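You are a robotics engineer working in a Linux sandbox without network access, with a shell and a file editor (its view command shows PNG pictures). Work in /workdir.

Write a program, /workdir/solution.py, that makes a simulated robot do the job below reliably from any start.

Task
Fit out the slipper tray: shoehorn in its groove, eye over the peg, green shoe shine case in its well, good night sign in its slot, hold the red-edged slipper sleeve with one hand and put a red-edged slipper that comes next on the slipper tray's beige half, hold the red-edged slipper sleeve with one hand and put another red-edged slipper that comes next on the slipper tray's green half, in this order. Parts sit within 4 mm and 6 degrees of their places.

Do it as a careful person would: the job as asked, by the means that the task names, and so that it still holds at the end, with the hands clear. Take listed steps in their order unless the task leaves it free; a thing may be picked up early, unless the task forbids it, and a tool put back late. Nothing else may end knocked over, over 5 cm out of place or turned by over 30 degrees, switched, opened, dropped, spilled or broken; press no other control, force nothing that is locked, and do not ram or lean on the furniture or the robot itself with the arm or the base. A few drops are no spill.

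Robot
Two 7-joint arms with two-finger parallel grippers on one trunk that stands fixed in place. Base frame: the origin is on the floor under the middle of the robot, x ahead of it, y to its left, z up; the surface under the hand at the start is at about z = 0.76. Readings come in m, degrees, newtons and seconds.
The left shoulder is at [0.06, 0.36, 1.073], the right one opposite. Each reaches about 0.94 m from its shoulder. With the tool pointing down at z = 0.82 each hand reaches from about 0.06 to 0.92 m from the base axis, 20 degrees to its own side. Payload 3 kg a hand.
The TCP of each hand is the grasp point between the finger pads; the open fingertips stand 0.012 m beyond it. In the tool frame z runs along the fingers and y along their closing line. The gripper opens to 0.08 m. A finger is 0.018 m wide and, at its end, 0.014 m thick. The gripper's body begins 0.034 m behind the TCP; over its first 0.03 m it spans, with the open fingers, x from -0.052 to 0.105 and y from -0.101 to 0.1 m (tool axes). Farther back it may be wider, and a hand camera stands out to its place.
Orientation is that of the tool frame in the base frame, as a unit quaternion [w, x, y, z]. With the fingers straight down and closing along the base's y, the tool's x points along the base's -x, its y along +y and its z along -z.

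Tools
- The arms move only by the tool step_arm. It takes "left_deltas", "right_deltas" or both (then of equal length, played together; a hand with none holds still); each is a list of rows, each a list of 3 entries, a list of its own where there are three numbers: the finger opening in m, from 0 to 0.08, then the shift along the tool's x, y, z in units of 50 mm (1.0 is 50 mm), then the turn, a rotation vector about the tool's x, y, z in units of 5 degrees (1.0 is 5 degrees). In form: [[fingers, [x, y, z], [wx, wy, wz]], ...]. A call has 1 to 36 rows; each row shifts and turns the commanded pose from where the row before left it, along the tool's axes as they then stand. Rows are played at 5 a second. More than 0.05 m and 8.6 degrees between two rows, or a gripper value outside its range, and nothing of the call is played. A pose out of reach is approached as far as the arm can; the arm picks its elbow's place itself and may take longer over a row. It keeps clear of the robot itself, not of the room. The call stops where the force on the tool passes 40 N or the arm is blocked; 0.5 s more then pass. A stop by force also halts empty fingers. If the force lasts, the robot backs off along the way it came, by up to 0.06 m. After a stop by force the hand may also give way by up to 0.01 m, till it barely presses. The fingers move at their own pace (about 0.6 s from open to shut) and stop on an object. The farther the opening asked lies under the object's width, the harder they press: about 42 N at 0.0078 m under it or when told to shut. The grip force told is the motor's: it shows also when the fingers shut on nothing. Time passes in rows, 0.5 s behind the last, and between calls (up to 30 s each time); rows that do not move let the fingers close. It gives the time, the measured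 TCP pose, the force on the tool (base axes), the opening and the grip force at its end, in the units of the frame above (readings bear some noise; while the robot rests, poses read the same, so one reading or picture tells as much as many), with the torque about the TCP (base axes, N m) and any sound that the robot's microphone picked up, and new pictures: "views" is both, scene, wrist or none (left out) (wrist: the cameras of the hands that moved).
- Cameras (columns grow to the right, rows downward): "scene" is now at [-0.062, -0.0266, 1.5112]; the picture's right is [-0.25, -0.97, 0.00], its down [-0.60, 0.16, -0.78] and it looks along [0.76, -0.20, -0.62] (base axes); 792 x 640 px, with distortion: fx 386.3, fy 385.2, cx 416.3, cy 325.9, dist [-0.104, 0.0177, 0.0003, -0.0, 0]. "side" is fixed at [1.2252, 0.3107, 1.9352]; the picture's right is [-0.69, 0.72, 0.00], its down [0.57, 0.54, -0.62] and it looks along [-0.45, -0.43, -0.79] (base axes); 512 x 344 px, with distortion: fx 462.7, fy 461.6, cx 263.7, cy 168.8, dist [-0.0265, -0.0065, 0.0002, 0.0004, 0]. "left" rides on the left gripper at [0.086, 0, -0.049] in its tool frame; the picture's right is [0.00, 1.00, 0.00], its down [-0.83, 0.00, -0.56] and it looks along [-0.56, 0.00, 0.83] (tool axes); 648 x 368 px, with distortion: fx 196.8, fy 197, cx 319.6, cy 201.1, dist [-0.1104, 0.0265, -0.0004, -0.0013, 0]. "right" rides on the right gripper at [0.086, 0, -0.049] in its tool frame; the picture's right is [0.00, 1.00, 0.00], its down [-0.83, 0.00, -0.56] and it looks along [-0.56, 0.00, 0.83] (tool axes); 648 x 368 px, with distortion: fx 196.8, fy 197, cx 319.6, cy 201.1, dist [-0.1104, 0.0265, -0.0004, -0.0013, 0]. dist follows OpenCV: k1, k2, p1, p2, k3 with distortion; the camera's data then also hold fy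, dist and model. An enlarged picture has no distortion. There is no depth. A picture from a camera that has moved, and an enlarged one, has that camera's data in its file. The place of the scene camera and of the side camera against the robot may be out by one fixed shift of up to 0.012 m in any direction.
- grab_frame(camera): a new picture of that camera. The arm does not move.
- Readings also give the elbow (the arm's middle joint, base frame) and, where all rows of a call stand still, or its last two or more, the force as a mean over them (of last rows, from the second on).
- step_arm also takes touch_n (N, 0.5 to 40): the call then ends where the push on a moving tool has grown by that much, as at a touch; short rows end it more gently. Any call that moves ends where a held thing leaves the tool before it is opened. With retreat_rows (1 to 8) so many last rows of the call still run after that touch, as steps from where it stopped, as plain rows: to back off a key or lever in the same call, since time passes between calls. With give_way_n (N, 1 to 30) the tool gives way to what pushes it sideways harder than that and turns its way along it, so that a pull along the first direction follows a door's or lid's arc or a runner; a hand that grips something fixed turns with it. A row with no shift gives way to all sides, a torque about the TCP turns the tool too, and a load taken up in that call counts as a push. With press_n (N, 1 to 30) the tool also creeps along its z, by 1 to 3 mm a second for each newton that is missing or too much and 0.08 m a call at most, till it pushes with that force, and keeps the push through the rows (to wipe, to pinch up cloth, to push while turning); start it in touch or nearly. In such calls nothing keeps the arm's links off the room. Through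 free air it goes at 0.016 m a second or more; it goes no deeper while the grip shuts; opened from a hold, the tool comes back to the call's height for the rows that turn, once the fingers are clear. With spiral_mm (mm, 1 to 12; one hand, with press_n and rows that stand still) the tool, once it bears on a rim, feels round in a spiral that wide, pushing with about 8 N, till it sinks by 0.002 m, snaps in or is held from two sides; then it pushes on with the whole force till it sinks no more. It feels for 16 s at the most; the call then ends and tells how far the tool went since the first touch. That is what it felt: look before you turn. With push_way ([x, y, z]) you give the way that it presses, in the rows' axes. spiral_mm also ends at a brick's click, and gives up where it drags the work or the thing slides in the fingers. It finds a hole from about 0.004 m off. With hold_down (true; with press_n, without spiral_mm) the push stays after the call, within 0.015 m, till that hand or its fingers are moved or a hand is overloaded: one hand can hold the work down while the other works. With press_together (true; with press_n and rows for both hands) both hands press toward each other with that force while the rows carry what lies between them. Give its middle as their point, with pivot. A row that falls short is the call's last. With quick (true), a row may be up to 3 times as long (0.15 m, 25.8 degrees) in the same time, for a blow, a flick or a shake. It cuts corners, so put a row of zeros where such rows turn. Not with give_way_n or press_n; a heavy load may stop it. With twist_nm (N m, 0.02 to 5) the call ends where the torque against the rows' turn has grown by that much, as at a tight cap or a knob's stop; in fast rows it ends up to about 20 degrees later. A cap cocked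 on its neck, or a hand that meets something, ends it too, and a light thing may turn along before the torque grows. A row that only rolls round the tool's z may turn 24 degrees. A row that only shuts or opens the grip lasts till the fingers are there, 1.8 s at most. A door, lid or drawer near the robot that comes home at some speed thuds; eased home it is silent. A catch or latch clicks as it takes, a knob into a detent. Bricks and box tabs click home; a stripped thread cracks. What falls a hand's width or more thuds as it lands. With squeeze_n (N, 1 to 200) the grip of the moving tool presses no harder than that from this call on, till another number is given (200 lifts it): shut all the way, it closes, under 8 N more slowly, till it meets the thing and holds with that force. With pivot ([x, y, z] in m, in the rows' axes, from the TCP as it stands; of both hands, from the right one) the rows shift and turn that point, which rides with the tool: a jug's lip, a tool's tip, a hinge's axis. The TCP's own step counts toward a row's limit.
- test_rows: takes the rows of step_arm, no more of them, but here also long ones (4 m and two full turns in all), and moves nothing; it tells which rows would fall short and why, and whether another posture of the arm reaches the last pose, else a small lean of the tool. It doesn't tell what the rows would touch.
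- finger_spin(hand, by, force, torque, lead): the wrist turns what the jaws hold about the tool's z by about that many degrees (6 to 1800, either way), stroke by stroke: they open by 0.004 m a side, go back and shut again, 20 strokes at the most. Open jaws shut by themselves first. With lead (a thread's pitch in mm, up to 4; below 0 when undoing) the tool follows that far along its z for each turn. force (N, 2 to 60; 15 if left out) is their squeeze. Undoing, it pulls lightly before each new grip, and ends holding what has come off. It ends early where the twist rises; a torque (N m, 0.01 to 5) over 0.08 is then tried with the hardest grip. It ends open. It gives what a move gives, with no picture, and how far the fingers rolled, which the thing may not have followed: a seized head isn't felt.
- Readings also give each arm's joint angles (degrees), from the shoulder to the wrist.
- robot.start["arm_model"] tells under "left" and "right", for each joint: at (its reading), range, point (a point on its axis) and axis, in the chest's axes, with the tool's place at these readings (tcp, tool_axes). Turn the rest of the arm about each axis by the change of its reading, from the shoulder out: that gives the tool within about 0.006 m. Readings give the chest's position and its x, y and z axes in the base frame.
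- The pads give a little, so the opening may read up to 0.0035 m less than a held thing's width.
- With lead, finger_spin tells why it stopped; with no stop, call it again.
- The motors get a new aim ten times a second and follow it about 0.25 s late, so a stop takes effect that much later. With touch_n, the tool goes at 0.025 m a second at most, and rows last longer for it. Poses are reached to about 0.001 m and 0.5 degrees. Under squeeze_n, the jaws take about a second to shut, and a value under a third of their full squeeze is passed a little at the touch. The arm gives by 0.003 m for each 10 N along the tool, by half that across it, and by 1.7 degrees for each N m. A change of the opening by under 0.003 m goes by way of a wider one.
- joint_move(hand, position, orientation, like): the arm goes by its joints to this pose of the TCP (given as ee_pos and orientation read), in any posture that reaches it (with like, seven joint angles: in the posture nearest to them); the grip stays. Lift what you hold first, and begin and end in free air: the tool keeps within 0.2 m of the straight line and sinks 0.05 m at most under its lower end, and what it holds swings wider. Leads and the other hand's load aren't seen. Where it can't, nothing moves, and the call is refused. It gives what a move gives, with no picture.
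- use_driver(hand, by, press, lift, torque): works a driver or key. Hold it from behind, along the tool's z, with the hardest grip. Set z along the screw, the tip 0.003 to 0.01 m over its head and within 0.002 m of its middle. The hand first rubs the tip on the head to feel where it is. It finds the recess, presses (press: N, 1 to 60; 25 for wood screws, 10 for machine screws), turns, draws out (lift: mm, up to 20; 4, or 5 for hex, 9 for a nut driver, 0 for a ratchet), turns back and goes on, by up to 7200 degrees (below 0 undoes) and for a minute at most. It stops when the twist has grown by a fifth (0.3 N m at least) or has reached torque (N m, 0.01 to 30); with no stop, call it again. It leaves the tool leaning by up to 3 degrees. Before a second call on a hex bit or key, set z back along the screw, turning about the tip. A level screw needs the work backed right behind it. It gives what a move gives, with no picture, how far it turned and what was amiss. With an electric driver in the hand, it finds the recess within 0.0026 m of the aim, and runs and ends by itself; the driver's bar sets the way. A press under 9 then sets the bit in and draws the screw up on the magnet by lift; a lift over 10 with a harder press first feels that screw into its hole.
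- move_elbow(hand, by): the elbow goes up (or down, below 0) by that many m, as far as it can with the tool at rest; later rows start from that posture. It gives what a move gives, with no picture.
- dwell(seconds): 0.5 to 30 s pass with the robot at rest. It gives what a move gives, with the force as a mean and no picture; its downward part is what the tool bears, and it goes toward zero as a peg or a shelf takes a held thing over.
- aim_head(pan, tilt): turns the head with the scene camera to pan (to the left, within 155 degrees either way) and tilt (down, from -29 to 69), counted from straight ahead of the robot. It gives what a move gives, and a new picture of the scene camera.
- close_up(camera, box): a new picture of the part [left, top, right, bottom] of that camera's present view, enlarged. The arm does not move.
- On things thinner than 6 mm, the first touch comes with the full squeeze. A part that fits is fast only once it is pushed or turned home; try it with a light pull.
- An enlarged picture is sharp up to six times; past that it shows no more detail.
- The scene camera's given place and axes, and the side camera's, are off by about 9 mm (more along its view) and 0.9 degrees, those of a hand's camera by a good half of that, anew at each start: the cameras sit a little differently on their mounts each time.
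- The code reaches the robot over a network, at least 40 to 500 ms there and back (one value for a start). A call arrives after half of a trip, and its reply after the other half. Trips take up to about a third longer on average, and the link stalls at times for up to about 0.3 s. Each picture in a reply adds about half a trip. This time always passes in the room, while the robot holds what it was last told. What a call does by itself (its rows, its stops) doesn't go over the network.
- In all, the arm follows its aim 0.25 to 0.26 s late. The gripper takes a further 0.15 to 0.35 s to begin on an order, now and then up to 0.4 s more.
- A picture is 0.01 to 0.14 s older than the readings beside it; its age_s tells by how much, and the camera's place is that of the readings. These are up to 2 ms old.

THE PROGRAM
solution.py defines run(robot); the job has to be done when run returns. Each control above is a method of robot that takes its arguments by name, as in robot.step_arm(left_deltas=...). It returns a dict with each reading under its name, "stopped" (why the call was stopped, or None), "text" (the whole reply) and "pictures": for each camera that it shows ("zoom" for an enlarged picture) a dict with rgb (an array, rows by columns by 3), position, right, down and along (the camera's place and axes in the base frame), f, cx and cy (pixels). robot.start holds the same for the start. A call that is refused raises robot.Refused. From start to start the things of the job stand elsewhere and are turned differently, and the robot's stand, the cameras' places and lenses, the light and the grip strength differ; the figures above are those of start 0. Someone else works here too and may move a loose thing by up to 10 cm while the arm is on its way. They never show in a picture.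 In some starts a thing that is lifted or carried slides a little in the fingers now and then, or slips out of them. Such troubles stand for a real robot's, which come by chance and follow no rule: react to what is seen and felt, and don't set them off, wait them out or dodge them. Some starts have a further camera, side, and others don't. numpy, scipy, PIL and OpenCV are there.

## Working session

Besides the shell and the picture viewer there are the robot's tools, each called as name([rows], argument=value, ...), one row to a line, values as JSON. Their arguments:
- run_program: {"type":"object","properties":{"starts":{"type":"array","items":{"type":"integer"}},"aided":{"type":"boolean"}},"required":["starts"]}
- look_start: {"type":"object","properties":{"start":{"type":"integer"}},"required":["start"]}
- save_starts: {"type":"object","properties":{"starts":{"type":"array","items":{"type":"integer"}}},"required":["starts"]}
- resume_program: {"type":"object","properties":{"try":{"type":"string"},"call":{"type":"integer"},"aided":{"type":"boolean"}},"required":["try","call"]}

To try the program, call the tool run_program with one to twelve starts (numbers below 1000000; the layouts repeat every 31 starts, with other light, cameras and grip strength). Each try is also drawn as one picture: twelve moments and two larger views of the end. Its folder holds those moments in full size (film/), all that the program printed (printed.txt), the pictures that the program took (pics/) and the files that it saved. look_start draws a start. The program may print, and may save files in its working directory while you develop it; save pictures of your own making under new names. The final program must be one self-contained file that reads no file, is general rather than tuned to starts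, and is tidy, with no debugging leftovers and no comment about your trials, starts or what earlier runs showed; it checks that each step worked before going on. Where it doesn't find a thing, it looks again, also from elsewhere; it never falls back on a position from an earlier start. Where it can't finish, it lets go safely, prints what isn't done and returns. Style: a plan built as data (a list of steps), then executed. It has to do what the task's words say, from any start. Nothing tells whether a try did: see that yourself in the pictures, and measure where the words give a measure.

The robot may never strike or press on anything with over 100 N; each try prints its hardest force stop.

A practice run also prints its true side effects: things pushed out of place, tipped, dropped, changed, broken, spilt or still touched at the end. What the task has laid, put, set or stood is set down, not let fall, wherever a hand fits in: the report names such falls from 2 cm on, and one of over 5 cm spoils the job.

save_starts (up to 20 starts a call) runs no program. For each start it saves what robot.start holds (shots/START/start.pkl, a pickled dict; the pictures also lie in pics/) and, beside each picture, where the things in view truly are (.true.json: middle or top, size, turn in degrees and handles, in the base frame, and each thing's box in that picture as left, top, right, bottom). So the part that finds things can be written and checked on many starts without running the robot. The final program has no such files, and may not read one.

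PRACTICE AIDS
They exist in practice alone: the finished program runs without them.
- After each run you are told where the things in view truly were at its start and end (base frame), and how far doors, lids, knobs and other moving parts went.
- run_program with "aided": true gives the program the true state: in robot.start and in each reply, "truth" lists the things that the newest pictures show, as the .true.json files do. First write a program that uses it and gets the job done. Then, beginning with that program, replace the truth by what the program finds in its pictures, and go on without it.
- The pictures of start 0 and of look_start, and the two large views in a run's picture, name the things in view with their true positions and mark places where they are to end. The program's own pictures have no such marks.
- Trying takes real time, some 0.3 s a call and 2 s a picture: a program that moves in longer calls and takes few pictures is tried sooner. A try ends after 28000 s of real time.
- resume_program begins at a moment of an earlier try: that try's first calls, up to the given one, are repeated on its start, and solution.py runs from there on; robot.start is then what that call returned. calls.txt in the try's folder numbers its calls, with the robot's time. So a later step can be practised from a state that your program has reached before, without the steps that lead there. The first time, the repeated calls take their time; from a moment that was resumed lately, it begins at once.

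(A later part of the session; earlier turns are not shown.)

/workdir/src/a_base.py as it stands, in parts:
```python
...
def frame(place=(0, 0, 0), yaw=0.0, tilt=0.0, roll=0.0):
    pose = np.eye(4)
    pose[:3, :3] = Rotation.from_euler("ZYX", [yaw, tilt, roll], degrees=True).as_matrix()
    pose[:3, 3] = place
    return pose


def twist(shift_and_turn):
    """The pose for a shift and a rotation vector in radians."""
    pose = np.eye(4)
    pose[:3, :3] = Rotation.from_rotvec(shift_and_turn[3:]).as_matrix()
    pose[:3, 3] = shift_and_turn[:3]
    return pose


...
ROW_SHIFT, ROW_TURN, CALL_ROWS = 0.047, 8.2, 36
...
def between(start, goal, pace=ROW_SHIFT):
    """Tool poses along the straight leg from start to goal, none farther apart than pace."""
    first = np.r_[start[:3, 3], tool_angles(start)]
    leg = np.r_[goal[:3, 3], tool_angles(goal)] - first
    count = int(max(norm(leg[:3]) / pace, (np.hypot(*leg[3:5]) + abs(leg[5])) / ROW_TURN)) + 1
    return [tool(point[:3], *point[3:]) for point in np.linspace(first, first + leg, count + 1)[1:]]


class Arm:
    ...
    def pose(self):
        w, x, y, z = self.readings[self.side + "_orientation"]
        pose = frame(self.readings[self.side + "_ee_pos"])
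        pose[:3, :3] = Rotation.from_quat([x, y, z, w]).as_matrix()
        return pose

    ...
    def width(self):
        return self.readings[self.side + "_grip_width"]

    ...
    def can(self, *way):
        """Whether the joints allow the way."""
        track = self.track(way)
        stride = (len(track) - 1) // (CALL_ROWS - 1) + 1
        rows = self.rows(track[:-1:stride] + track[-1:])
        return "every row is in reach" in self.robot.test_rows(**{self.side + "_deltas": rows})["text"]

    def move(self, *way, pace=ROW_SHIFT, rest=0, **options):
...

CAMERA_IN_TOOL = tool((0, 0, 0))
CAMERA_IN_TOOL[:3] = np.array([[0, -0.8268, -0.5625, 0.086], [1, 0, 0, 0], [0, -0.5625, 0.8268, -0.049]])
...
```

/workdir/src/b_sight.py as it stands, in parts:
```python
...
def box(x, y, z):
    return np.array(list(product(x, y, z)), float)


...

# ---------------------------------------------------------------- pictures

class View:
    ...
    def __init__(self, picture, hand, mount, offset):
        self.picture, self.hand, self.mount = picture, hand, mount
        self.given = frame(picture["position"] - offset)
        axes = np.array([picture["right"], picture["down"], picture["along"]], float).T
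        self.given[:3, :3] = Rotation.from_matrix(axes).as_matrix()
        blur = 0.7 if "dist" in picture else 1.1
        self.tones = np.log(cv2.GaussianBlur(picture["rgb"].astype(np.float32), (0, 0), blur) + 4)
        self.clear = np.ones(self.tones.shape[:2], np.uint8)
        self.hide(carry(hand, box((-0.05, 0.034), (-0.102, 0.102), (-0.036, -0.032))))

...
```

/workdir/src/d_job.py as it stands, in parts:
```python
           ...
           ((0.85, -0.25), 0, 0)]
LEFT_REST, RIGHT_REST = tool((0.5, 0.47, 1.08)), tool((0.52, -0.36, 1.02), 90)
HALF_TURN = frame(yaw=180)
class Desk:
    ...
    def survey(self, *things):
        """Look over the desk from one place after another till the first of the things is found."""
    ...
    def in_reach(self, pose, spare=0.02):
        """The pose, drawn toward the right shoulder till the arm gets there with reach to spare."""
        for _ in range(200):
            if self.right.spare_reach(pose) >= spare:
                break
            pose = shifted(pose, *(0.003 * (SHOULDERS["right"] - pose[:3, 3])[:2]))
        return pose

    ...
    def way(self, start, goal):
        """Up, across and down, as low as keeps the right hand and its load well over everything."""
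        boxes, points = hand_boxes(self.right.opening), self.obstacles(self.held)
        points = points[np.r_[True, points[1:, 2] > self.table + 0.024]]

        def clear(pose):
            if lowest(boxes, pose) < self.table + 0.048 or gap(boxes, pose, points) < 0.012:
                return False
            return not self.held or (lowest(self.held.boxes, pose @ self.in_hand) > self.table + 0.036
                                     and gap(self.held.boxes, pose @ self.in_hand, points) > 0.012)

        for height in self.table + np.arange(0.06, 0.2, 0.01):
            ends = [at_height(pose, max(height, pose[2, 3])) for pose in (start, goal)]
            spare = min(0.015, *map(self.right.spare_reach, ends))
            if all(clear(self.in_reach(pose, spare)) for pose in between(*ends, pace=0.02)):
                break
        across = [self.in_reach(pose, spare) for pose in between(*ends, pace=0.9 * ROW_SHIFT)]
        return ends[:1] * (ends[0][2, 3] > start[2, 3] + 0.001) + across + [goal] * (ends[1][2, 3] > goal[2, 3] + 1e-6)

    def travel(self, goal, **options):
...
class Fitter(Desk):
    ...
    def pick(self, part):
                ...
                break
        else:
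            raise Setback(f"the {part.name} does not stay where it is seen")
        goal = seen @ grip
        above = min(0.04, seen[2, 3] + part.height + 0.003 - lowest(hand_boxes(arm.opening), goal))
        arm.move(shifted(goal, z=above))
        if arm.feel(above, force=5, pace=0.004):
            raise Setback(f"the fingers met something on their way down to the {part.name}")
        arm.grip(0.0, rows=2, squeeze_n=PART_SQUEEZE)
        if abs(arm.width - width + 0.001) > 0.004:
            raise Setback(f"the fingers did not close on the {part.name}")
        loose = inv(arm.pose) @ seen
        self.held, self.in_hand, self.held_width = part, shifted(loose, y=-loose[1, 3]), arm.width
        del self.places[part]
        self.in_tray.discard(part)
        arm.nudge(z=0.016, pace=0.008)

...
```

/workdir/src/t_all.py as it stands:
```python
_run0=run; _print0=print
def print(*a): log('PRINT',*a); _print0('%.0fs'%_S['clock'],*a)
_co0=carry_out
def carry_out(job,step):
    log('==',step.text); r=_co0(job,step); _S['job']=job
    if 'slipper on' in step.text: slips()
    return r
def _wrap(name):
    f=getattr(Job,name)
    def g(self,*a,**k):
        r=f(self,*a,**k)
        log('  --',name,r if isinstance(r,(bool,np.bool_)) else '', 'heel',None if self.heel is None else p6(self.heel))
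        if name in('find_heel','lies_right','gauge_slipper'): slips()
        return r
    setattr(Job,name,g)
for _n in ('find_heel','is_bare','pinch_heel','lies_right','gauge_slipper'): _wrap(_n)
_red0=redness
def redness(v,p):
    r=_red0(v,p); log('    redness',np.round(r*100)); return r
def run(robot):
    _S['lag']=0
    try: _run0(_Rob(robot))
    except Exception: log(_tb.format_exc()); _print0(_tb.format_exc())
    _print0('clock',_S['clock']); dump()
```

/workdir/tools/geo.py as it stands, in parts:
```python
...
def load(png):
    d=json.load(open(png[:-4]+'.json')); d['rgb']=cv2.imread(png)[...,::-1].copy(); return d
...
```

run_program(starts=[13,14,18,7], aided=true)

```text
start 13: the program crashed; ended at 0 s after 0 calls; force stops 0; side effects: none; picture: runs/025_start13/film.png
truly, at the start (base frame, m): shoehorn middle [0.538, -0.203, 0.768], turned -165.0 degrees; shoe shine case middle [0.63, -0.301, 0.773], turned -82.0 degrees; good night sign middle [0.632, -0.166, 0.792], turned -97.0 degrees; red-edged slipper middle [0.59, 0.096, 0.773]; red-edged slipper sleeve middle [0.59, 0.074, 0.769]; slipper tray's beige half top [0.89, -0.324, 0.765], turned -90.0 degrees; red-edged slipper middle [0.59, 0.095, 0.764]; slipper tray's green half top [0.759, -0.324, 0.765], turned -90.0 degrees; sign holder middle [0.632, -0.166, 0.767], turned -97.0 degrees
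truly, at the end (base frame, m): shoehorn middle [0.538, -0.203, 0.768], turned -165.0 degrees; shoe shine case middle [0.63, -0.301, 0.773], turned -82.0 degrees; good night sign middle [0.632, -0.166, 0.792], turned -97.0 degrees; red-edged slipper middle [0.59, 0.096, 0.773]; red-edged slipper sleeve middle [0.59, 0.074, 0.769]; slipper tray's beige half top [0.89, -0.324, 0.765], turned -90.0 degrees; red-edged slipper middle [0.59, 0.095, 0.764]; slipper tray's green half top [0.759, -0.324, 0.765], turned -90.0 degrees; sign holder middle [0.632, -0.166, 0.767], turned -97.0 degrees
Traceback (most recent call last):
  File "solution.py", line 1356, in run
    try: _run0(_Rob(robot))
         ~~~~~^^^^^^^^^^^^^
  File "solution.py", line 1247, in run
    if not carry_out(job, step):
           ~~~~~~~~~^^^^^^^^^^^
  File "solution.py", line 1339, in carry_out
    log('==',step.text); r=_co0(job,step); _S['job']=job
    ~~~^^^^^^^^^^^^^^^^
  File "solution.py", line 1259, in log
    def log(*a): print('%6.1f'%_S['clock'],*a,file=_LOG,flush=True)
                 ~~~~~^^^^^^^^^^^^^^^^^^^^^^^^^^^^^^^^^^^^^^^^^^^^^
TypeError: print() got an unexpected keyword argument 'file'

During handling of the above exception, another exception occurred:

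Traceback (most recent call last):
  File "solution.py", line 1357, in run
    except Exception: log(_tb.format_exc()); _print0(_tb.format_exc())
                      ~~~^^^^^^^^^^^^^^^^^^
  File "solution.py", line 1259, in log
    def log(*a): print('%6.1f'%_S['clock'],*a,file=_LOG,flush=True)
                 ~~~~~^^^^^^^^^^^^^^^^^^^^^^^^^^^^^^^^^^^^^^^^^^^^^
TypeError: print() got an unexpected keyword argument 'file'

start 14: the program crashed; ended at 0 s after 0 calls; force stops 0; side effects: none; picture: runs/025_start14/film.png
truly, at the start (base frame, m): shoehorn middle [0.488, -0.075, 0.768], turned 0.0 degrees; shoe shine case middle [0.546, -0.014, 0.773], turned 5.0 degrees; good night sign middle [0.614, -0.085, 0.792], turned -103.0 degrees; red-edged slipper middle [0.59, 0.246, 0.773]; red-edged slipper sleeve middle [0.59, 0.224, 0.769]; slipper tray's beige half top [0.89, -0.174, 0.765], turned -90.0 degrees; red-edged slipper middle [0.59, 0.245, 0.764]; slipper tray's green half top [0.759, -0.174, 0.765], turned -90.0 degrees; sign holder middle [0.614, -0.085, 0.767], turned -103.0 degrees; coaster middle [0.76, 0.295, 0.763], turned -90.0 degrees; sponge middle [0.755, 0.13, 0.776]; coaster middle [0.76, 0.42, 0.763], turned -90.0 degrees; slipper sleeve middle [0.774, -0.509, 0.769]; slipper tray middle [0.834, -0.15, 0.775], turned -90.0 degrees; grey-edged slipper middle [0.776, -0.53, 0.776]; grey-edged slipper middle [0.774, -0.53, 0.764]
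truly, at the end (base frame, m): shoehorn middle [0.488, -0.075, 0.768], turned 0.0 degrees; shoe shine case middle [0.546, -0.014, 0.773], turned 5.0 degrees; good night sign middle [0.614, -0.085, 0.792], turned -103.0 degrees; red-edged slipper middle [0.59, 0.246, 0.773]; red-edged slipper sleeve middle [0.59, 0.224, 0.769]; slipper tray's beige half top [0.89, -0.174, 0.765], turned -90.0 degrees; red-edged slipper middle [0.59, 0.245, 0.764]; slipper tray's green half top [0.759, -0.174, 0.765], turned -90.0 degrees; sign holder middle [0.614, -0.085, 0.767], turned -103.0 degrees; coaster middle [0.76, 0.295, 0.763], turned -90.0 degrees; sponge middle [0.755, 0.13, 0.776]; coaster middle [0.76, 0.42, 0.763], turned -90.0 degrees; slipper sleeve middle [0.774, -0.509, 0.769]; slipper tray middle [0.834, -0.15, 0.775], turned -90.0 degrees; grey-edged slipper middle [0.776, -0.53, 0.776]; grey-edged slipper middle [0.774, -0.53, 0.764]
Traceback (most recent call last):
  File "solution.py", line 1356, in run
    try: _run0(_Rob(robot))
         ~~~~~^^^^^^^^^^^^^
  File "solution.py", line 1247, in run
    if not carry_out(job, step):
           ~~~~~~~~~^^^^^^^^^^^
  File "solution.py", line 1339, in carry_out
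    log('==',step.text); r=_co0(job,step); _S['job']=job
    ~~~^^^^^^^^^^^^^^^^
  File "solution.py", line 1259, in log
    def log(*a): print('%6.1f'%_S['clock'],*a,file=_LOG,flush=True)
                 ~~~~~^^^^^^^^^^^^^^^^^^^^^^^^^^^^^^^^^^^^^^^^^^^^^
TypeError: print() got an unexpected keyword argument 'file'

During handling of the above exception, another exception occurred:

Traceback (most recent call last):
  File "solution.py", line 1357, in run
    except Exception: log(_tb.format_exc()); _print0(_tb.format_exc())
                      ~~~^^^^^^^^^^^^^^^^^^
  File "solution.py", line 1259, in log
    def log(*a): print('%6.1f'%_S['clock'],*a,file=_LOG,flush=True)
                 ~~~~~^^^^^^^^^^^^^^^^^^^^^^^^^^^^^^^^^^^^^^^^^^^^^
TypeError: print() got an unexpected keyword argument 'file'

start 18: the program crashed; ended at 0 s after 0 calls; force stops 0; side effects: none; picture: runs/025_start18/film.png
truly, at the start (base frame, m): shoehorn middle [0.556, -0.119, 0.768], turned -171.0 degrees; shoe shine case middle [0.601, -0.33, 0.773], turned 72.0 degrees; good night sign middle [0.638, -0.186, 0.792], turned -106.0 degrees; red-edged slipper middle [0.59, 0.145, 0.764]; red-edged slipper sleeve middle [0.59, 0.124, 0.769]; slipper tray's beige half top [0.89, -0.274, 0.765], turned -90.0 degrees; red-edged slipper middle [0.59, 0.146, 0.773]; slipper tray's green half top [0.759, -0.274, 0.765], turned -90.0 degrees; coaster middle [0.76, 0.195, 0.763], turned -90.0 degrees; coaster middle [0.76, 0.32, 0.763], turned -90.0 degrees; sponge middle [0.755, 0.03, 0.776]; sign holder middle [0.638, -0.186, 0.767], turned -106.0 degrees; wooden tray middle [0.99, 0.165, 0.791], turned -90.0 degrees
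truly, at the end (base frame, m): shoehorn middle [0.556, -0.119, 0.768], turned -171.0 degrees; shoe shine case middle [0.601, -0.33, 0.773], turned 72.0 degrees; good night sign middle [0.638, -0.186, 0.792], turned -106.0 degrees; red-edged slipper middle [0.59, 0.145, 0.764]; red-edged slipper sleeve middle [0.59, 0.124, 0.769]; slipper tray's beige half top [0.89, -0.274, 0.765], turned -90.0 degrees; red-edged slipper middle [0.59, 0.146, 0.773]; slipper tray's green half top [0.759, -0.274, 0.765], turned -90.0 degrees; coaster middle [0.76, 0.195, 0.763], turned -90.0 degrees; coaster middle [0.76, 0.32, 0.763], turned -90.0 degrees; sponge middle [0.755, 0.03, 0.776]; sign holder middle [0.638, -0.186, 0.767], turned -106.0 degrees; wooden tray middle [0.99, 0.165, 0.791], turned -90.0 degrees
Traceback (most recent call last):
  File "solution.py", line 1356, in run
    try: _run0(_Rob(robot))
         ~~~~~^^^^^^^^^^^^^
  File "solution.py", line 1247, in run
    if not carry_out(job, step):
           ~~~~~~~~~^^^^^^^^^^^
  File "solution.py", line 1339, in carry_out
    log('==',step.text); r=_co0(job,step); _S['job']=job
    ~~~^^^^^^^^^^^^^^^^
  File "solution.py", line 1259, in log
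    def log(*a): print('%6.1f'%_S['clock'],*a,file=_LOG,flush=True)
                 ~~~~~^^^^^^^^^^^^^^^^^^^^^^^^^^^^^^^^^^^^^^^^^^^^^
TypeError: print() got an unexpected keyword argument 'file'

During handling of the above exception, another exception occurred:

Traceback (most recent call last):
  File "solution.py", line 1357, in run
    except Exception: log(_tb.format_exc()); _print0(_tb.format_exc())
                      ~~~^^^^^^^^^^^^^^^^^^
  File "solution.py", line 1259, in log
    def log(*a): print('%6.1f'%_S['clock'],*a,file=_LOG,flush=True)
                 ~~~~~^^^^^^^^^^^^^^^^^^^^^^^^^^^^^^^^^^^^^^^^^^^^^
TypeError: print() got an unexpected keyword argument 'file'

start 7: the program crashed; ended at 0 s after 0 calls; force stops 0; side effects: none; picture: runs/025_start7/film.png
truly, at the start (base frame, m): shoehorn middle [0.522, -0.074, 0.768], turned -7.0 degrees; shoe shine case middle [0.625, -0.093, 0.773], turned 157.0 degrees; good night sign middle [0.635, 0.021, 0.792], turned -87.0 degrees; red-edged slipper middle [0.59, 0.246, 0.773]; red-edged slipper sleeve middle [0.59, 0.224, 0.769]; slipper tray's beige half top [0.89, -0.174, 0.765], turned -90.0 degrees; red-edged slipper middle [0.59, 0.245, 0.764]; slipper tray's green half top [0.759, -0.174, 0.765], turned -90.0 degrees; slipper tray middle [0.834, -0.15, 0.775], turned -90.0 degrees; slipper sleeve middle [0.774, -0.509, 0.769]; sign holder middle [0.635, 0.021, 0.767], turned -87.0 degrees; grey-edged slipper middle [0.776, -0.53, 0.776]; sponge middle [0.755, 0.13, 0.776]; grey-edged slipper middle [0.774, -0.531, 0.764]; coaster middle [0.76, 0.295, 0.763], turned -90.0 degrees; coaster middle [0.76, 0.42, 0.763], turned -90.0 degrees
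truly, at the end (base frame, m): shoehorn middle [0.522, -0.074, 0.768], turned -7.0 degrees; shoe shine case middle [0.625, -0.093, 0.773], turned 157.0 degrees; good night sign middle [0.635, 0.021, 0.792], turned -87.0 degrees; red-edged slipper middle [0.59, 0.246, 0.773]; red-edged slipper sleeve middle [0.59, 0.224, 0.769]; slipper tray's beige half top [0.89, -0.174, 0.765], turned -90.0 degrees; red-edged slipper middle [0.59, 0.245, 0.764]; slipper tray's green half top [0.759, -0.174, 0.765], turned -90.0 degrees; slipper tray middle [0.834, -0.15, 0.775], turned -90.0 degrees; slipper sleeve middle [0.774, -0.509, 0.769]; sign holder middle [0.635, 0.021, 0.767], turned -87.0 degrees; grey-edged slipper middle [0.776, -0.53, 0.776]; sponge middle [0.755, 0.13, 0.776]; grey-edged slipper middle [0.774, -0.531, 0.764]; coaster middle [0.76, 0.295, 0.763], turned -90.0 degrees; coaster middle [0.76, 0.42, 0.763], turned -90.0 degrees
Traceback (most recent call last):
  File "solution.py", line 1356, in run
    try: _run0(_Rob(robot))
         ~~~~~^^^^^^^^^^^^^
  File "solution.py", line 1247, in run
    if not carry_out(job, step):
           ~~~~~~~~~^^^^^^^^^^^
  File "solution.py", line 1339, in carry_out
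    log('==',step.text); r=_co0(job,step); _S['job']=job
    ~~~^^^^^^^^^^^^^^^^
  File "solution.py", line 1259, in log
    def log(*a): print('%6.1f'%_S['clock'],*a,file=_LOG,flush=True)
                 ~~~~~^^^^^^^^^^^^^^^^^^^^^^^^^^^^^^^^^^^^^^^^^^^^^
TypeError: print() got an unexpected keyword argument 'file'

During handling of the above exception, another exception occurred:

Traceback (most recent call last):
  File "solution.py", line 1357, in run
    except Exception: log(_tb.format_exc()); _print0(_tb.format_exc())
                      ~~~^^^^^^^^^^^^^^^^^^
  File "solution.py", line 1259, in log
    def log(*a): print('%6.1f'%_S['clock'],*a,file=_LOG,flush=True)
                 ~~~~~^^^^^^^^^^^^^^^^^^^^^^^^^^^^^^^^^^^^^^^^^^^^^
TypeError: print() got an unexpected keyword argument 'file'
```

```bash
cd /workdir; sed -i "s/^def log(\*a): print(/_print0=print\ndef log(*a): _print0(/" src/dev.py; sed -i 's/_run0=run; _print0=print/_run0=run/' src/t_all.py
cat > tools/b.sh <<'E'
#!/bin/bash
cd /workdir; cat src/a_base.py src/b_sight.py src/c_things.py src/d_job.py $(ls src/e_*.py 2>/dev/null) "${@/#/src/}" > solution.py; python3 -c "
import os,pickle,runpy; os.chdir('/tmp')
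class R:
    start=pickle.load(open('/workdir/shots/0/start.pkl','rb'))
    class Refused(Exception): pass
    def __getattr__(s,n):
        def f(**k): raise R.Refused('smoke')
        return f
runpy.run_path('/workdir/solution.py')['run'](R())" | grep -v smoke | cut -c1-100; wc -l solution.py; python3 -m pyflakes solution.py 2>/dev/null | head
E
tools/b.sh dev.py t_all.py
```

```text
0s Not done: find the slipper tray; put the shoehorn in its groove, eye over the peg; put the shoe s
clock 0
1359 solution.py
```

run_program(starts=[13,14,18,7], aided=true)

```text
start 13: the program ran to its end; ended at 3 s after 1 calls; force stops 0; side effects: none; picture: runs/026_start13/film.png
truly, at the start (base frame, m): shoehorn middle [0.538, -0.203, 0.768], turned -165.0 degrees; shoe shine case middle [0.63, -0.301, 0.773], turned -82.0 degrees; good night sign middle [0.632, -0.166, 0.792], turned -97.0 degrees; red-edged slipper middle [0.59, 0.096, 0.773]; red-edged slipper sleeve middle [0.59, 0.074, 0.769]; slipper tray's beige half top [0.89, -0.324, 0.765], turned -90.0 degrees; red-edged slipper middle [0.59, 0.095, 0.764]; slipper tray's green half top [0.759, -0.324, 0.765], turned -90.0 degrees; sign holder middle [0.632, -0.166, 0.767], turned -97.0 degrees
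truly, at the end (base frame, m): shoehorn middle [0.538, -0.203, 0.768], turned -165.0 degrees; shoe shine case middle [0.63, -0.301, 0.773], turned -82.0 degrees; good night sign middle [0.632, -0.166, 0.792], turned -97.0 degrees; red-edged slipper middle [0.59, 0.096, 0.773]; red-edged slipper sleeve middle [0.59, 0.074, 0.769]; slipper tray's beige half top [0.89, -0.324, 0.765], turned -90.0 degrees; red-edged slipper middle [0.59, 0.095, 0.764]; slipper tray's green half top [0.759, -0.324, 0.765], turned -90.0 degrees; sign holder middle [0.632, -0.166, 0.767], turned -97.0 degrees
Traceback (most recent call last):
  File "solution.py", line 1357, in run
    try: _run0(_Rob(robot))
         ~~~~~^^^^^^^^^^^^^
  File "solution.py", line 1247, in run
    if not carry_out(job, step):
           ~~~~~~~~~^^^^^^^^^^^
  File "solution.py", line 1340, in carry_out
    log('==',step.text); r=_co0(job,step); _S['job']=job
                           ~~~~^^^^^^^^^^
  File "solution.py", line 1237, in carry_out
    step.action(job, *step.arguments)
    ~~~~~~~~~~~^^^^^^^^^^^^^^^^^^^^^^
  File "solution.py", line 747, in calibrate
    views = [self.survey(TRAY)]
             ~~~~~~~~~~~^^^^^^
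  File "solution.py", line 687, in survey
    self.travel(self.in_reach(looking((x, y, self.table), 0.38, yaw, tilt)))
    ~~~~~~~~~~~^^^^^^^^^^^^^^^^^^^^^^^^^^^^^^^^^^^^^^^^^^^^^^^^^^^^^^^^^^^^^
  File "solution.py", line 725, in travel
    self.right.move(*self.way(self.right.aim, goal), **options)
                     ~~~~~~~~^^^^^^^^^^^^^^^^^^^^^^
  File "solution.py", line 722, in way
    return ends[:1] * (ends[0][2, 3] > start[2, 3] + 0.001) + across + [goal] * (ends[1][2, 3] > goal[2, 3] + 1e-6)
           ~~~~~~~~~^~~~~~~~~~~~~~~~~~~~~~~~~~~~~~~~~~~~~~~
TypeError: can't multiply sequence by non-int of type 'numpy.bool'

clock 2.7

start 14: the program ran to its end; ended at 2 s after 1 calls; force stops 0; side effects: none; picture: runs/026_start14/film.png
truly, at the start (base frame, m): shoehorn middle [0.488, -0.075, 0.768], turned 0.0 degrees; shoe shine case middle [0.546, -0.014, 0.773], turned 5.0 degrees; good night sign middle [0.614, -0.085, 0.792], turned -103.0 degrees; red-edged slipper middle [0.59, 0.246, 0.773]; red-edged slipper sleeve middle [0.59, 0.224, 0.769]; slipper tray's beige half top [0.89, -0.174, 0.765], turned -90.0 degrees; red-edged slipper middle [0.59, 0.245, 0.764]; slipper tray's green half top [0.759, -0.174, 0.765], turned -90.0 degrees; sign holder middle [0.614, -0.085, 0.767], turned -103.0 degrees; coaster middle [0.76, 0.295, 0.763], turned -90.0 degrees; sponge middle [0.755, 0.13, 0.776]; coaster middle [0.76, 0.42, 0.763], turned -90.0 degrees; slipper sleeve middle [0.774, -0.509, 0.769]; slipper tray middle [0.834, -0.15, 0.775], turned -90.0 degrees; grey-edged slipper middle [0.776, -0.53, 0.776]; grey-edged slipper middle [0.774, -0.53, 0.764]
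truly, at the end (base frame, m): shoehorn middle [0.488, -0.075, 0.768], turned 0.0 degrees; shoe shine case middle [0.546, -0.014, 0.773], turned 5.0 degrees; good night sign middle [0.614, -0.085, 0.792], turned -103.0 degrees; red-edged slipper middle [0.59, 0.246, 0.773]; red-edged slipper sleeve middle [0.59, 0.224, 0.769]; slipper tray's beige half top [0.89, -0.174, 0.765], turned -90.0 degrees; red-edged slipper middle [0.59, 0.245, 0.764]; slipper tray's green half top [0.759, -0.174, 0.765], turned -90.0 degrees; sign holder middle [0.614, -0.085, 0.767], turned -103.0 degrees; slipper sleeve middle [0.774, -0.509, 0.769]; slipper tray middle [0.834, -0.15, 0.775], turned -90.0 degrees; grey-edged slipper middle [0.776, -0.53, 0.776]; coaster middle [0.76, 0.42, 0.763], turned -90.0 degrees; grey-edged slipper middle [0.774, -0.53, 0.764]; coaster middle [0.76, 0.295, 0.763], turned -90.0 degrees
Traceback (most recent call last):
  File "solution.py", line 1357, in run
    try: _run0(_Rob(robot))
         ~~~~~^^^^^^^^^^^^^
  File "solution.py", line 1247, in run
    if not carry_out(job, step):
           ~~~~~~~~~^^^^^^^^^^^
  File "solution.py", line 1340, in carry_out
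    log('==',step.text); r=_co0(job,step); _S['job']=job
                           ~~~~^^^^^^^^^^
  File "solution.py", line 1237, in carry_out
    step.action(job, *step.arguments)
    ~~~~~~~~~~~^^^^^^^^^^^^^^^^^^^^^^
  File "solution.py", line 747, in calibrate
    views = [self.survey(TRAY)]
             ~~~~~~~~~~~^^^^^^
  File "solution.py", line 687, in survey
    self.travel(self.in_reach(looking((x, y, self.table), 0.38, yaw, tilt)))
    ~~~~~~~~~~~^^^^^^^^^^^^^^^^^^^^^^^^^^^^^^^^^^^^^^^^^^^^^^^^^^^^^^^^^^^^^
  File "solution.py", line 725, in travel
    self.right.move(*self.way(self.right.aim, goal), **options)
                     ~~~~~~~~^^^^^^^^^^^^^^^^^^^^^^
  File "solution.py", line 722, in way
    return ends[:1] * (ends[0][2, 3] > start[2, 3] + 0.001) + across + [goal] * (ends[1][2, 3] > goal[2, 3] + 1e-6)
           ~~~~~~~~~^~~~~~~~~~~~~~~~~~~~~~~~~~~~~~~~~~~~~~~
TypeError: can't multiply sequence by non-int of type 'numpy.bool'

clock 1.9

start 18: the program ran to its end; ended at 2 s after 1 calls; force stops 0; side effects: none; picture: runs/026_start18/film.png
truly, at the start (base frame, m): shoehorn middle [0.556, -0.119, 0.768], turned -171.0 degrees; shoe shine case middle [0.601, -0.33, 0.773], turned 72.0 degrees; good night sign middle [0.638, -0.186, 0.792], turned -106.0 degrees; red-edged slipper middle [0.59, 0.145, 0.764]; red-edged slipper sleeve middle [0.59, 0.124, 0.769]; slipper tray's beige half top [0.89, -0.274, 0.765], turned -90.0 degrees; red-edged slipper middle [0.59, 0.146, 0.773]; slipper tray's green half top [0.759, -0.274, 0.765], turned -90.0 degrees; coaster middle [0.76, 0.195, 0.763], turned -90.0 degrees; coaster middle [0.76, 0.32, 0.763], turned -90.0 degrees; sponge middle [0.755, 0.03, 0.776];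 sign holder middle [0.638, -0.186, 0.767], turned -106.0 degrees; wooden tray middle [0.99, 0.165, 0.791], turned -90.0 degrees
truly, at the end (base frame, m): shoehorn middle [0.556, -0.119, 0.768], turned -171.0 degrees; shoe shine case middle [0.601, -0.33, 0.773], turned 72.0 degrees; good night sign middle [0.638, -0.186, 0.792], turned -106.0 degrees; red-edged slipper middle [0.59, 0.145, 0.764]; red-edged slipper sleeve middle [0.59, 0.124, 0.769]; slipper tray's beige half top [0.89, -0.274, 0.765], turned -90.0 degrees; red-edged slipper middle [0.59, 0.146, 0.773]; slipper tray's green half top [0.759, -0.274, 0.765], turned -90.0 degrees; sign holder middle [0.638, -0.186, 0.767], turned -106.0 degrees; coaster middle [0.76, 0.32, 0.763], turned -90.0 degrees
Traceback (most recent call last):
  File "solution.py", line 1357, in run
    try: _run0(_Rob(robot))
         ~~~~~^^^^^^^^^^^^^
  File "solution.py", line 1247, in run
    if not carry_out(job, step):
           ~~~~~~~~~^^^^^^^^^^^
  File "solution.py", line 1340, in carry_out
    log('==',step.text); r=_co0(job,step); _S['job']=job
                           ~~~~^^^^^^^^^^
  File "solution.py", line 1237, in carry_out
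    step.action(job, *step.arguments)
    ~~~~~~~~~~~^^^^^^^^^^^^^^^^^^^^^^
  File "solution.py", line 747, in calibrate
    views = [self.survey(TRAY)]
             ~~~~~~~~~~~^^^^^^
  File "solution.py", line 687, in survey
    self.travel(self.in_reach(looking((x, y, self.table), 0.38, yaw, tilt)))
    ~~~~~~~~~~~^^^^^^^^^^^^^^^^^^^^^^^^^^^^^^^^^^^^^^^^^^^^^^^^^^^^^^^^^^^^^
  File "solution.py", line 725, in travel
    self.right.move(*self.way(self.right.aim, goal), **options)
                     ~~~~~~~~^^^^^^^^^^^^^^^^^^^^^^
  File "solution.py", line 722, in way
    return ends[:1] * (ends[0][2, 3] > start[2, 3] + 0.001) + across + [goal] * (ends[1][2, 3] > goal[2, 3] + 1e-6)
           ~~~~~~~~~^~~~~~~~~~~~~~~~~~~~~~~~~~~~~~~~~~~~~~~
TypeError: can't multiply sequence by non-int of type 'numpy.bool'

clock 2.1

start 7: the program ran to its end; ended at 2 s after 1 calls; force stops 0; side effects: none; picture: runs/026_start7/film.png
truly, at the start (base frame, m): shoehorn middle [0.522, -0.074, 0.768], turned -7.0 degrees; shoe shine case middle [0.625, -0.093, 0.773], turned 157.0 degrees; good night sign middle [0.635, 0.021, 0.792], turned -87.0 degrees; red-edged slipper middle [0.59, 0.246, 0.773]; red-edged slipper sleeve middle [0.59, 0.224, 0.769]; slipper tray's beige half top [0.89, -0.174, 0.765], turned -90.0 degrees; red-edged slipper middle [0.59, 0.245, 0.764]; slipper tray's green half top [0.759, -0.174, 0.765], turned -90.0 degrees; slipper tray middle [0.834, -0.15, 0.775], turned -90.0 degrees; slipper sleeve middle [0.774, -0.509, 0.769]; sign holder middle [0.635, 0.021, 0.767], turned -87.0 degrees; grey-edged slipper middle [0.776, -0.53, 0.776]; sponge middle [0.755, 0.13, 0.776]; grey-edged slipper middle [0.774, -0.531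, 0.764]; coaster middle [0.76, 0.295, 0.763], turned -90.0 degrees; coaster middle [0.76, 0.42, 0.763], turned -90.0 degrees
truly, at the end (base frame, m): shoehorn middle [0.522, -0.074, 0.768], turned -7.0 degrees; shoe shine case middle [0.625, -0.093, 0.773], turned 157.0 degrees; good night sign middle [0.635, 0.021, 0.792], turned -87.0 degrees; red-edged slipper middle [0.59, 0.246, 0.773]; red-edged slipper sleeve middle [0.59, 0.224, 0.769]; slipper tray's beige half top [0.89, -0.174, 0.765], turned -90.0 degrees; red-edged slipper middle [0.59, 0.245, 0.764]; slipper tray's green half top [0.759, -0.174, 0.765], turned -90.0 degrees; slipper tray middle [0.834, -0.15, 0.775], turned -90.0 degrees; slipper sleeve middle [0.774, -0.509, 0.769]; sign holder middle [0.635, 0.021, 0.767], turned -87.0 degrees; grey-edged slipper middle [0.776, -0.53, 0.776]; grey-edged slipper middle [0.774, -0.531, 0.764]; coaster middle [0.76, 0.42, 0.763], turned -90.0 degrees; coaster middle [0.76, 0.295, 0.763], turned -90.0 degrees
Traceback (most recent call last):
  File "solution.py", line 1357, in run
    try: _run0(_Rob(robot))
         ~~~~~^^^^^^^^^^^^^
  File "solution.py", line 1247, in run
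    if not carry_out(job, step):
           ~~~~~~~~~^^^^^^^^^^^
  File "solution.py", line 1340, in carry_out
    log('==',step.text); r=_co0(job,step); _S['job']=job
                           ~~~~^^^^^^^^^^
  File "solution.py", line 1237, in carry_out
    step.action(job, *step.arguments)
    ~~~~~~~~~~~^^^^^^^^^^^^^^^^^^^^^^
  File "solution.py", line 747, in calibrate
    views = [self.survey(TRAY)]
             ~~~~~~~~~~~^^^^^^
  File "solution.py", line 687, in survey
    self.travel(self.in_reach(looking((x, y, self.table), 0.38, yaw, tilt)))
    ~~~~~~~~~~~^^^^^^^^^^^^^^^^^^^^^^^^^^^^^^^^^^^^^^^^^^^^^^^^^^^^^^^^^^^^^
  File "solution.py", line 725, in travel
    self.right.move(*self.way(self.right.aim, goal), **options)
                     ~~~~~~~~^^^^^^^^^^^^^^^^^^^^^^
  File "solution.py", line 722, in way
    return ends[:1] * (ends[0][2, 3] > start[2, 3] + 0.001) + across + [goal] * (ends[1][2, 3] > goal[2, 3] + 1e-6)
           ~~~~~~~~~^~~~~~~~~~~~~~~~~~~~~~~~~~~~~~~~~~~~~~~
TypeError: can't multiply sequence by non-int of type 'numpy.bool'

clock 1.8
```

```bash
cd /workdir; python3 - <<'E'
f='/workdir/src/d_job.py'; s=open(f).read()
s=s.replace('''        across = [self.in_reach(pose, spare) for pose in between(*ends, pace=0.9 * ROW_SHIFT)]
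        return ends[:1] * (ends[0][2, 3] > start[2, 3] + 0.001) + across + [goal] * (ends[1][2, 3] > goal[2, 3] + 1e-6)
''','''        up = [ends[0]] if height > start[2, 3] else []
        down = [goal] if height > goal[2, 3] else []
        return up + [self.in_reach(pose, spare) for pose in between(*ends, pace=0.9 * ROW_SHIFT)] + down
''')
open(f,'w').write(s)
E
cat > tools/smoke.py <<'E'
# kinematic fake robot: runs the code paths of solution.py with stubbed sight, with and without random setbacks
import os,pickle,sys,random,types,io,contextlib,traceback,numpy as np; os.chdir('/tmp')
from scipy.spatial.transform import Rotation
M=types.ModuleType('sol'); sys.modules['sol']=M; G=M.__dict__; exec(compile(open('/workdir/solution.py').read(),'solution.py','exec'),G)
ST=pickle.load(open('/workdir/shots/0/start.pkl','rb')); frame,twist=G['frame'],G['twist']
P={'p':0.0}; bad=lambda k=1:random.random()<k*P['p']
def up(name,var):
    f=sys._getframe(1)
    while f:
        if f.f_code.co_name==name: return f.f_locals.get(var,True)
        f=f.f_back
class R:
    class Refused(Exception): pass
    def __init__(s):
        s.start=ST; s.r={k:v for k,v in ST.items() if k not in('pictures','truth')}; s.pose={h:G['Arm'](None,h,ST).pose for h in('left','right')}; s.held=0
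    def step_arm(s,**k):
        stop=None
        for h in('left','right'):
            for o,sh,t in k.get(h+'_deltas',[]):
                assert 0<=o<=0.08 and np.linalg.norm(sh)<=1.0001 and np.linalg.norm(t)<=1.72,(o,sh,t)
                s.pose[h]=s.pose[h]@twist(np.r_[np.multiply(sh,0.05),np.radians(t)*5]); w=o
                if o==0 and h=='left': w=0 if bad() else 0.0015
                if h=='right':
                    if o>0: s.held=0
                    elif 'squeeze_n' in k: s.held=0.064 if up('pinch_heel','x') else (up('pick','width') or up('take','width') or 0.07)-0.001
                    elif s.held and bad(0.03): s.held=0; stop='the held thing left the tool'
                    w=o or s.held
                s.r[h+'_grip_width']=w
            if h+'_deltas' in k: assert 1<=len(k[h+'_deltas'])<=36,len(k[h+'_deltas'])
            s.r[h+'_ee_pos']=s.pose[h][:3,3].tolist(); x,y,z,w=Rotation.from_matrix(s.pose[h][:3,:3]).as_quat(); s.r[h+'_orientation']=[w,x,y,z]
        return {**s.r,'stopped':stop or ('touch' if 'touch_n' in k and bad() else None),'text':''}
    def test_rows(s,**k): return {'text':'every row is in reach'}
    def grab_frame(s,camera):
        C=s.pose['right']@G['CAMERA_IN_TOOL']; p={**ST['pictures']['right'],'position':C[:3,3],'right':C[:3,0],'down':C[:3,1],'along':C[:3,2]}
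        return {'pictures':{'right':p,'zoom':p},'text':''}
    def close_up(s,camera,box):
        assert 0<=box[0]<box[2]<=648 and 0<=box[1]<box[3]<=368,box; return s.grab_frame(camera)
W={G['TRAY']:frame((0.826,-0.325,0.76)),G['HORN']:frame((0.48,-0.2,0.76),15),G['CASE']:frame((0.63,-0.3,0.76),8),G['SIGN']:frame((0.632,-0.166,0.7648),-7),G['SLEEVE']:frame((0.59,-0.085,0.76),90)}
def cal(self):
    self.left.move(G['LEFT_REST']); self.survey(G['TRAY'],G['HORN'],G['CASE'],G['SIGN'],G['SLEEVE'])
G['Desk'].spot=lambda self,v,t,*a,**k:None if bad() else self.places.get(t,W.get(t,frame((0.7,-0.3,0.76))))
G['fit']=lambda v,e,p,*a,**k:(p,0.0 if bad() else 1.0)
sc=G['scan']; G['scan']=lambda v,e,p,*a,**k:(sc(v,e,p,*a,**k),p)[1]
G['redness']=lambda v,p:np.ones(len(p))
G['PLAN'][0].action=cal
if 'dump' in G: G['dump']=lambda:0; G['_spot0']=None
for seed in range(int(sys.argv[1]) if len(sys.argv)>1 else 3):
    random.seed(seed); P['p']=0.15*bool(seed); o=io.StringIO()
    with contextlib.redirect_stdout(o): G['run'](R())
    t=o.getvalue()
    if 'Traceback' in t: print(t[t.index('Traceback'):][-900:]); break
    print(seed,len(t.splitlines()),[l[:70] for l in t.splitlines() if 'Not done' in l or 'fitted' in l or not seed])
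E
cat > tools/b.sh <<'E'
#!/bin/bash
cd /workdir; cat src/a_base.py src/b_sight.py src/c_things.py src/d_job.py $(ls src/e_*.py 2>/dev/null) "${@/#/src/}" > solution.py; python3 tools/smoke.py ${N:-3} 2>&1 | tail -25; wc -l solution.py
E
time N=5 tools/b.sh dev.py t_all.py
```

```text
0 2 ['0s The slipper tray is fitted out.', 'clock 0.0']
1 8 ['0s The slipper tray is fitted out.']
2 4 ['0s The slipper tray is fitted out.']
3 6 ['0s The slipper tray is fitted out.']
4 8 ['0s Not done: put the good night sign in its slot; hold the sleeve and ']
1360 solution.py
real	0m5.486s
user	0m5.418s
sys	0m0.242s
```

run_program(starts=[13,14,18], aided=true)

```text
start 13: the program ran to its end; ended at 320 s after 191 calls; force stops 0; side effects: turndown sleeve is still touched; picture: runs/027_start13/film.png
truly, at the start (base frame, m): shoehorn middle [0.538, -0.203, 0.768], turned -165.0 degrees; shoe shine case middle [0.63, -0.301, 0.773], turned -82.0 degrees; good night sign middle [0.632, -0.166, 0.792], turned -97.0 degrees; red-edged slipper middle [0.59, 0.096, 0.773]; red-edged slipper sleeve middle [0.59, 0.074, 0.769]; slipper tray's beige half top [0.89, -0.324, 0.765], turned -90.0 degrees; red-edged slipper middle [0.59, 0.095, 0.764]; slipper tray's green half top [0.759, -0.324, 0.765], turned -90.0 degrees; sign holder middle [0.632, -0.166, 0.767], turned -97.0 degrees
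truly, at the end (base frame, m): shoehorn middle [0.841, -0.147, 0.78], turned -91.0 degrees; shoe shine case middle [0.708, -0.144, 0.785], turned -90.0 degrees; good night sign middle [0.942, -0.325, 0.792], turned -91.0 degrees; red-edged slipper middle [0.517, -0.247, 0.901]; red-edged slipper sleeve middle [0.518, -0.265, 0.918]; slipper tray's beige half top [0.863, -0.325, 0.765], turned -91.0 degrees; red-edged slipper middle [0.519, -0.255, 0.898]; slipper tray's green half top [0.733, -0.323, 0.765], turned -91.0 degrees; sign holder middle [0.632, -0.166, 0.767], turned -97.0 degrees; coaster middle [0.76, 0.145, 0.763], turned -90.0 degrees; coaster middle [0.76, 0.27, 0.763], turned -90.0 degrees; slipper tray middle [0.807, -0.3, 0.775], turned -91.0 degrees; sponge middle [0.755, -0.02, 0.776]
226s hold the sleeve and put a slipper on the beige half: the fingers met something on their way down to the heel
245s hold the sleeve and put a slipper on the beige half: the fingers met something on their way down to the heel
265s hold the sleeve and put a slipper on the beige half: the fingers met something on their way down to the heel
283s hold the sleeve and put a slipper on the beige half: the fingers met something on their way down to the heel
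308s hold the sleeve and put a slipper on the beige half: the fingers did not close on the heel
308s Not done: hold the sleeve and put a slipper on the beige half; hold the sleeve and put a slipper on the green half
clock 320.1

start 14: the program ran to its end; ended at 355 s after 215 calls; force stops 0; side effects: none; picture: runs/027_start14/film.png
truly, at the start (base frame, m): shoehorn middle [0.488, -0.075, 0.768], turned 0.0 degrees; shoe shine case middle [0.546, -0.014, 0.773], turned 5.0 degrees; good night sign middle [0.614, -0.085, 0.792], turned -103.0 degrees; red-edged slipper middle [0.59, 0.246, 0.773]; red-edged slipper sleeve middle [0.59, 0.224, 0.769]; slipper tray's beige half top [0.89, -0.174, 0.765], turned -90.0 degrees; red-edged slipper middle [0.59, 0.245, 0.764]; slipper tray's green half top [0.759, -0.174, 0.765], turned -90.0 degrees; sign holder middle [0.614, -0.085, 0.767], turned -103.0 degrees; coaster middle [0.76, 0.295, 0.763], turned -90.0 degrees; sponge middle [0.755, 0.13, 0.776]; coaster middle [0.76, 0.42, 0.763], turned -90.0 degrees; slipper sleeve middle [0.774, -0.509, 0.769]; slipper tray middle [0.834, -0.15, 0.775], turned -90.0 degrees; grey-edged slipper middle [0.776, -0.53, 0.776]; grey-edged slipper middle [0.774, -0.53, 0.764]
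truly, at the end (base frame, m): shoehorn middle [0.83, 0.006, 0.78], turned -91.0 degrees; shoe shine case middle [0.697, 0.01, 0.785], turned 88.0 degrees; good night sign middle [0.928, -0.176, 0.792], turned -92.0 degrees; red-edged slipper middle [0.847, -0.17, 0.769]; red-edged slipper sleeve middle [0.592, 0.232, 0.773]; slipper tray's beige half top [0.849, -0.173, 0.765], turned -92.0 degrees; red-edged slipper middle [0.718, -0.175, 0.769]; slipper tray's green half top [0.718, -0.169, 0.765], turned -92.0 degrees; coaster middle [0.76, 0.295, 0.763], turned -90.0 degrees; coaster middle [0.76, 0.42, 0.763], turned -90.0 degrees; sign holder middle [0.614, -0.085, 0.767], turned -103.0 degrees; slipper sleeve middle [0.774, -0.509, 0.769]; grey-edged slipper middle [0.776, -0.53, 0.776]; grey-edged slipper middle [0.774, -0.53, 0.764]; sponge middle [0.755, 0.13, 0.776]; slipper tray middle [0.794, -0.148, 0.775], turned -92.0 degrees
176s hold the sleeve and put a slipper on the beige half: the fingers met something on their way down to the heel
193s hold the sleeve and put a slipper on the beige half: the fingers met something on their way down to the heel
238s hold the sleeve and put a slipper on the beige half: the slipper for the beige half does not lie right
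297s hold the sleeve and put a slipper on the green half: the fingers met something on their way down to the heel
342s The slipper tray is fitted out.
clock 354.9

start 18: the program ran to its end; ended at 264 s after 161 calls; force stops 0; side effects: none; picture: runs/027_start18/film.png
truly, at the start (base frame, m): shoehorn middle [0.556, -0.119, 0.768], turned -171.0 degrees; shoe shine case middle [0.601, -0.33, 0.773], turned 72.0 degrees; good night sign middle [0.638, -0.186, 0.792], turned -106.0 degrees; red-edged slipper middle [0.59, 0.145, 0.764]; red-edged slipper sleeve middle [0.59, 0.124, 0.769]; slipper tray's beige half top [0.89, -0.274, 0.765], turned -90.0 degrees; red-edged slipper middle [0.59, 0.146, 0.773]; slipper tray's green half top [0.759, -0.274, 0.765], turned -90.0 degrees; coaster middle [0.76, 0.195, 0.763], turned -90.0 degrees; coaster middle [0.76, 0.32, 0.763], turned -90.0 degrees; sponge middle [0.755, 0.03, 0.776]; sign holder middle [0.638, -0.186, 0.767], turned -106.0 degrees; wooden tray middle [0.99, 0.165, 0.791], turned -90.0 degrees
truly, at the end (base frame, m): shoehorn middle [0.837, -0.097, 0.78], turned -91.0 degrees; shoe shine case middle [0.705, -0.094, 0.785], turned 89.0 degrees; good night sign middle [0.938, -0.278, 0.792], turned -91.0 degrees; red-edged slipper middle [0.587, -0.012, 0.77]; red-edged slipper sleeve middle [0.6, 0.197, 0.776]; slipper tray's beige half top [0.859, -0.276, 0.765], turned -91.0 degrees; red-edged slipper middle [0.593, 0.116, 0.764]; slipper tray's green half top [0.728, -0.273, 0.765], turned -91.0 degrees; sign holder middle [0.635, -0.187, 0.767], turned -102.0 degrees; coaster middle [0.76, 0.195, 0.763], turned -90.0 degrees; coaster middle [0.76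, 0.32, 0.763], turned -90.0 degrees; slipper tray middle [0.803, -0.251, 0.775], turned -91.0 degrees; sponge middle [0.755, 0.03, 0.776]; slipper sleeve middle [0.774, -0.609, 0.769]
181s hold the sleeve and put a slipper on the beige half: the right arm did not arrive: stopped in row 9 (right hand): the held thing left the tool; the commanded pose is now the measured one
199s hold the sleeve and put a slipper on the beige half: the fingers met something on their way down to the heel
216s hold the sleeve and put a slipper on the beige half: the fingers met something on their way down to the heel
233s hold the sleeve and put a slipper on the beige half: the fingers met something on their way down to the heel
252s hold the sleeve and put a slipper on the beige half: the fingers met something on their way down to the heel
252s Not done: hold the sleeve and put a slipper on the beige half; hold the sleeve and put a slipper on the green half
clock 264.2
```

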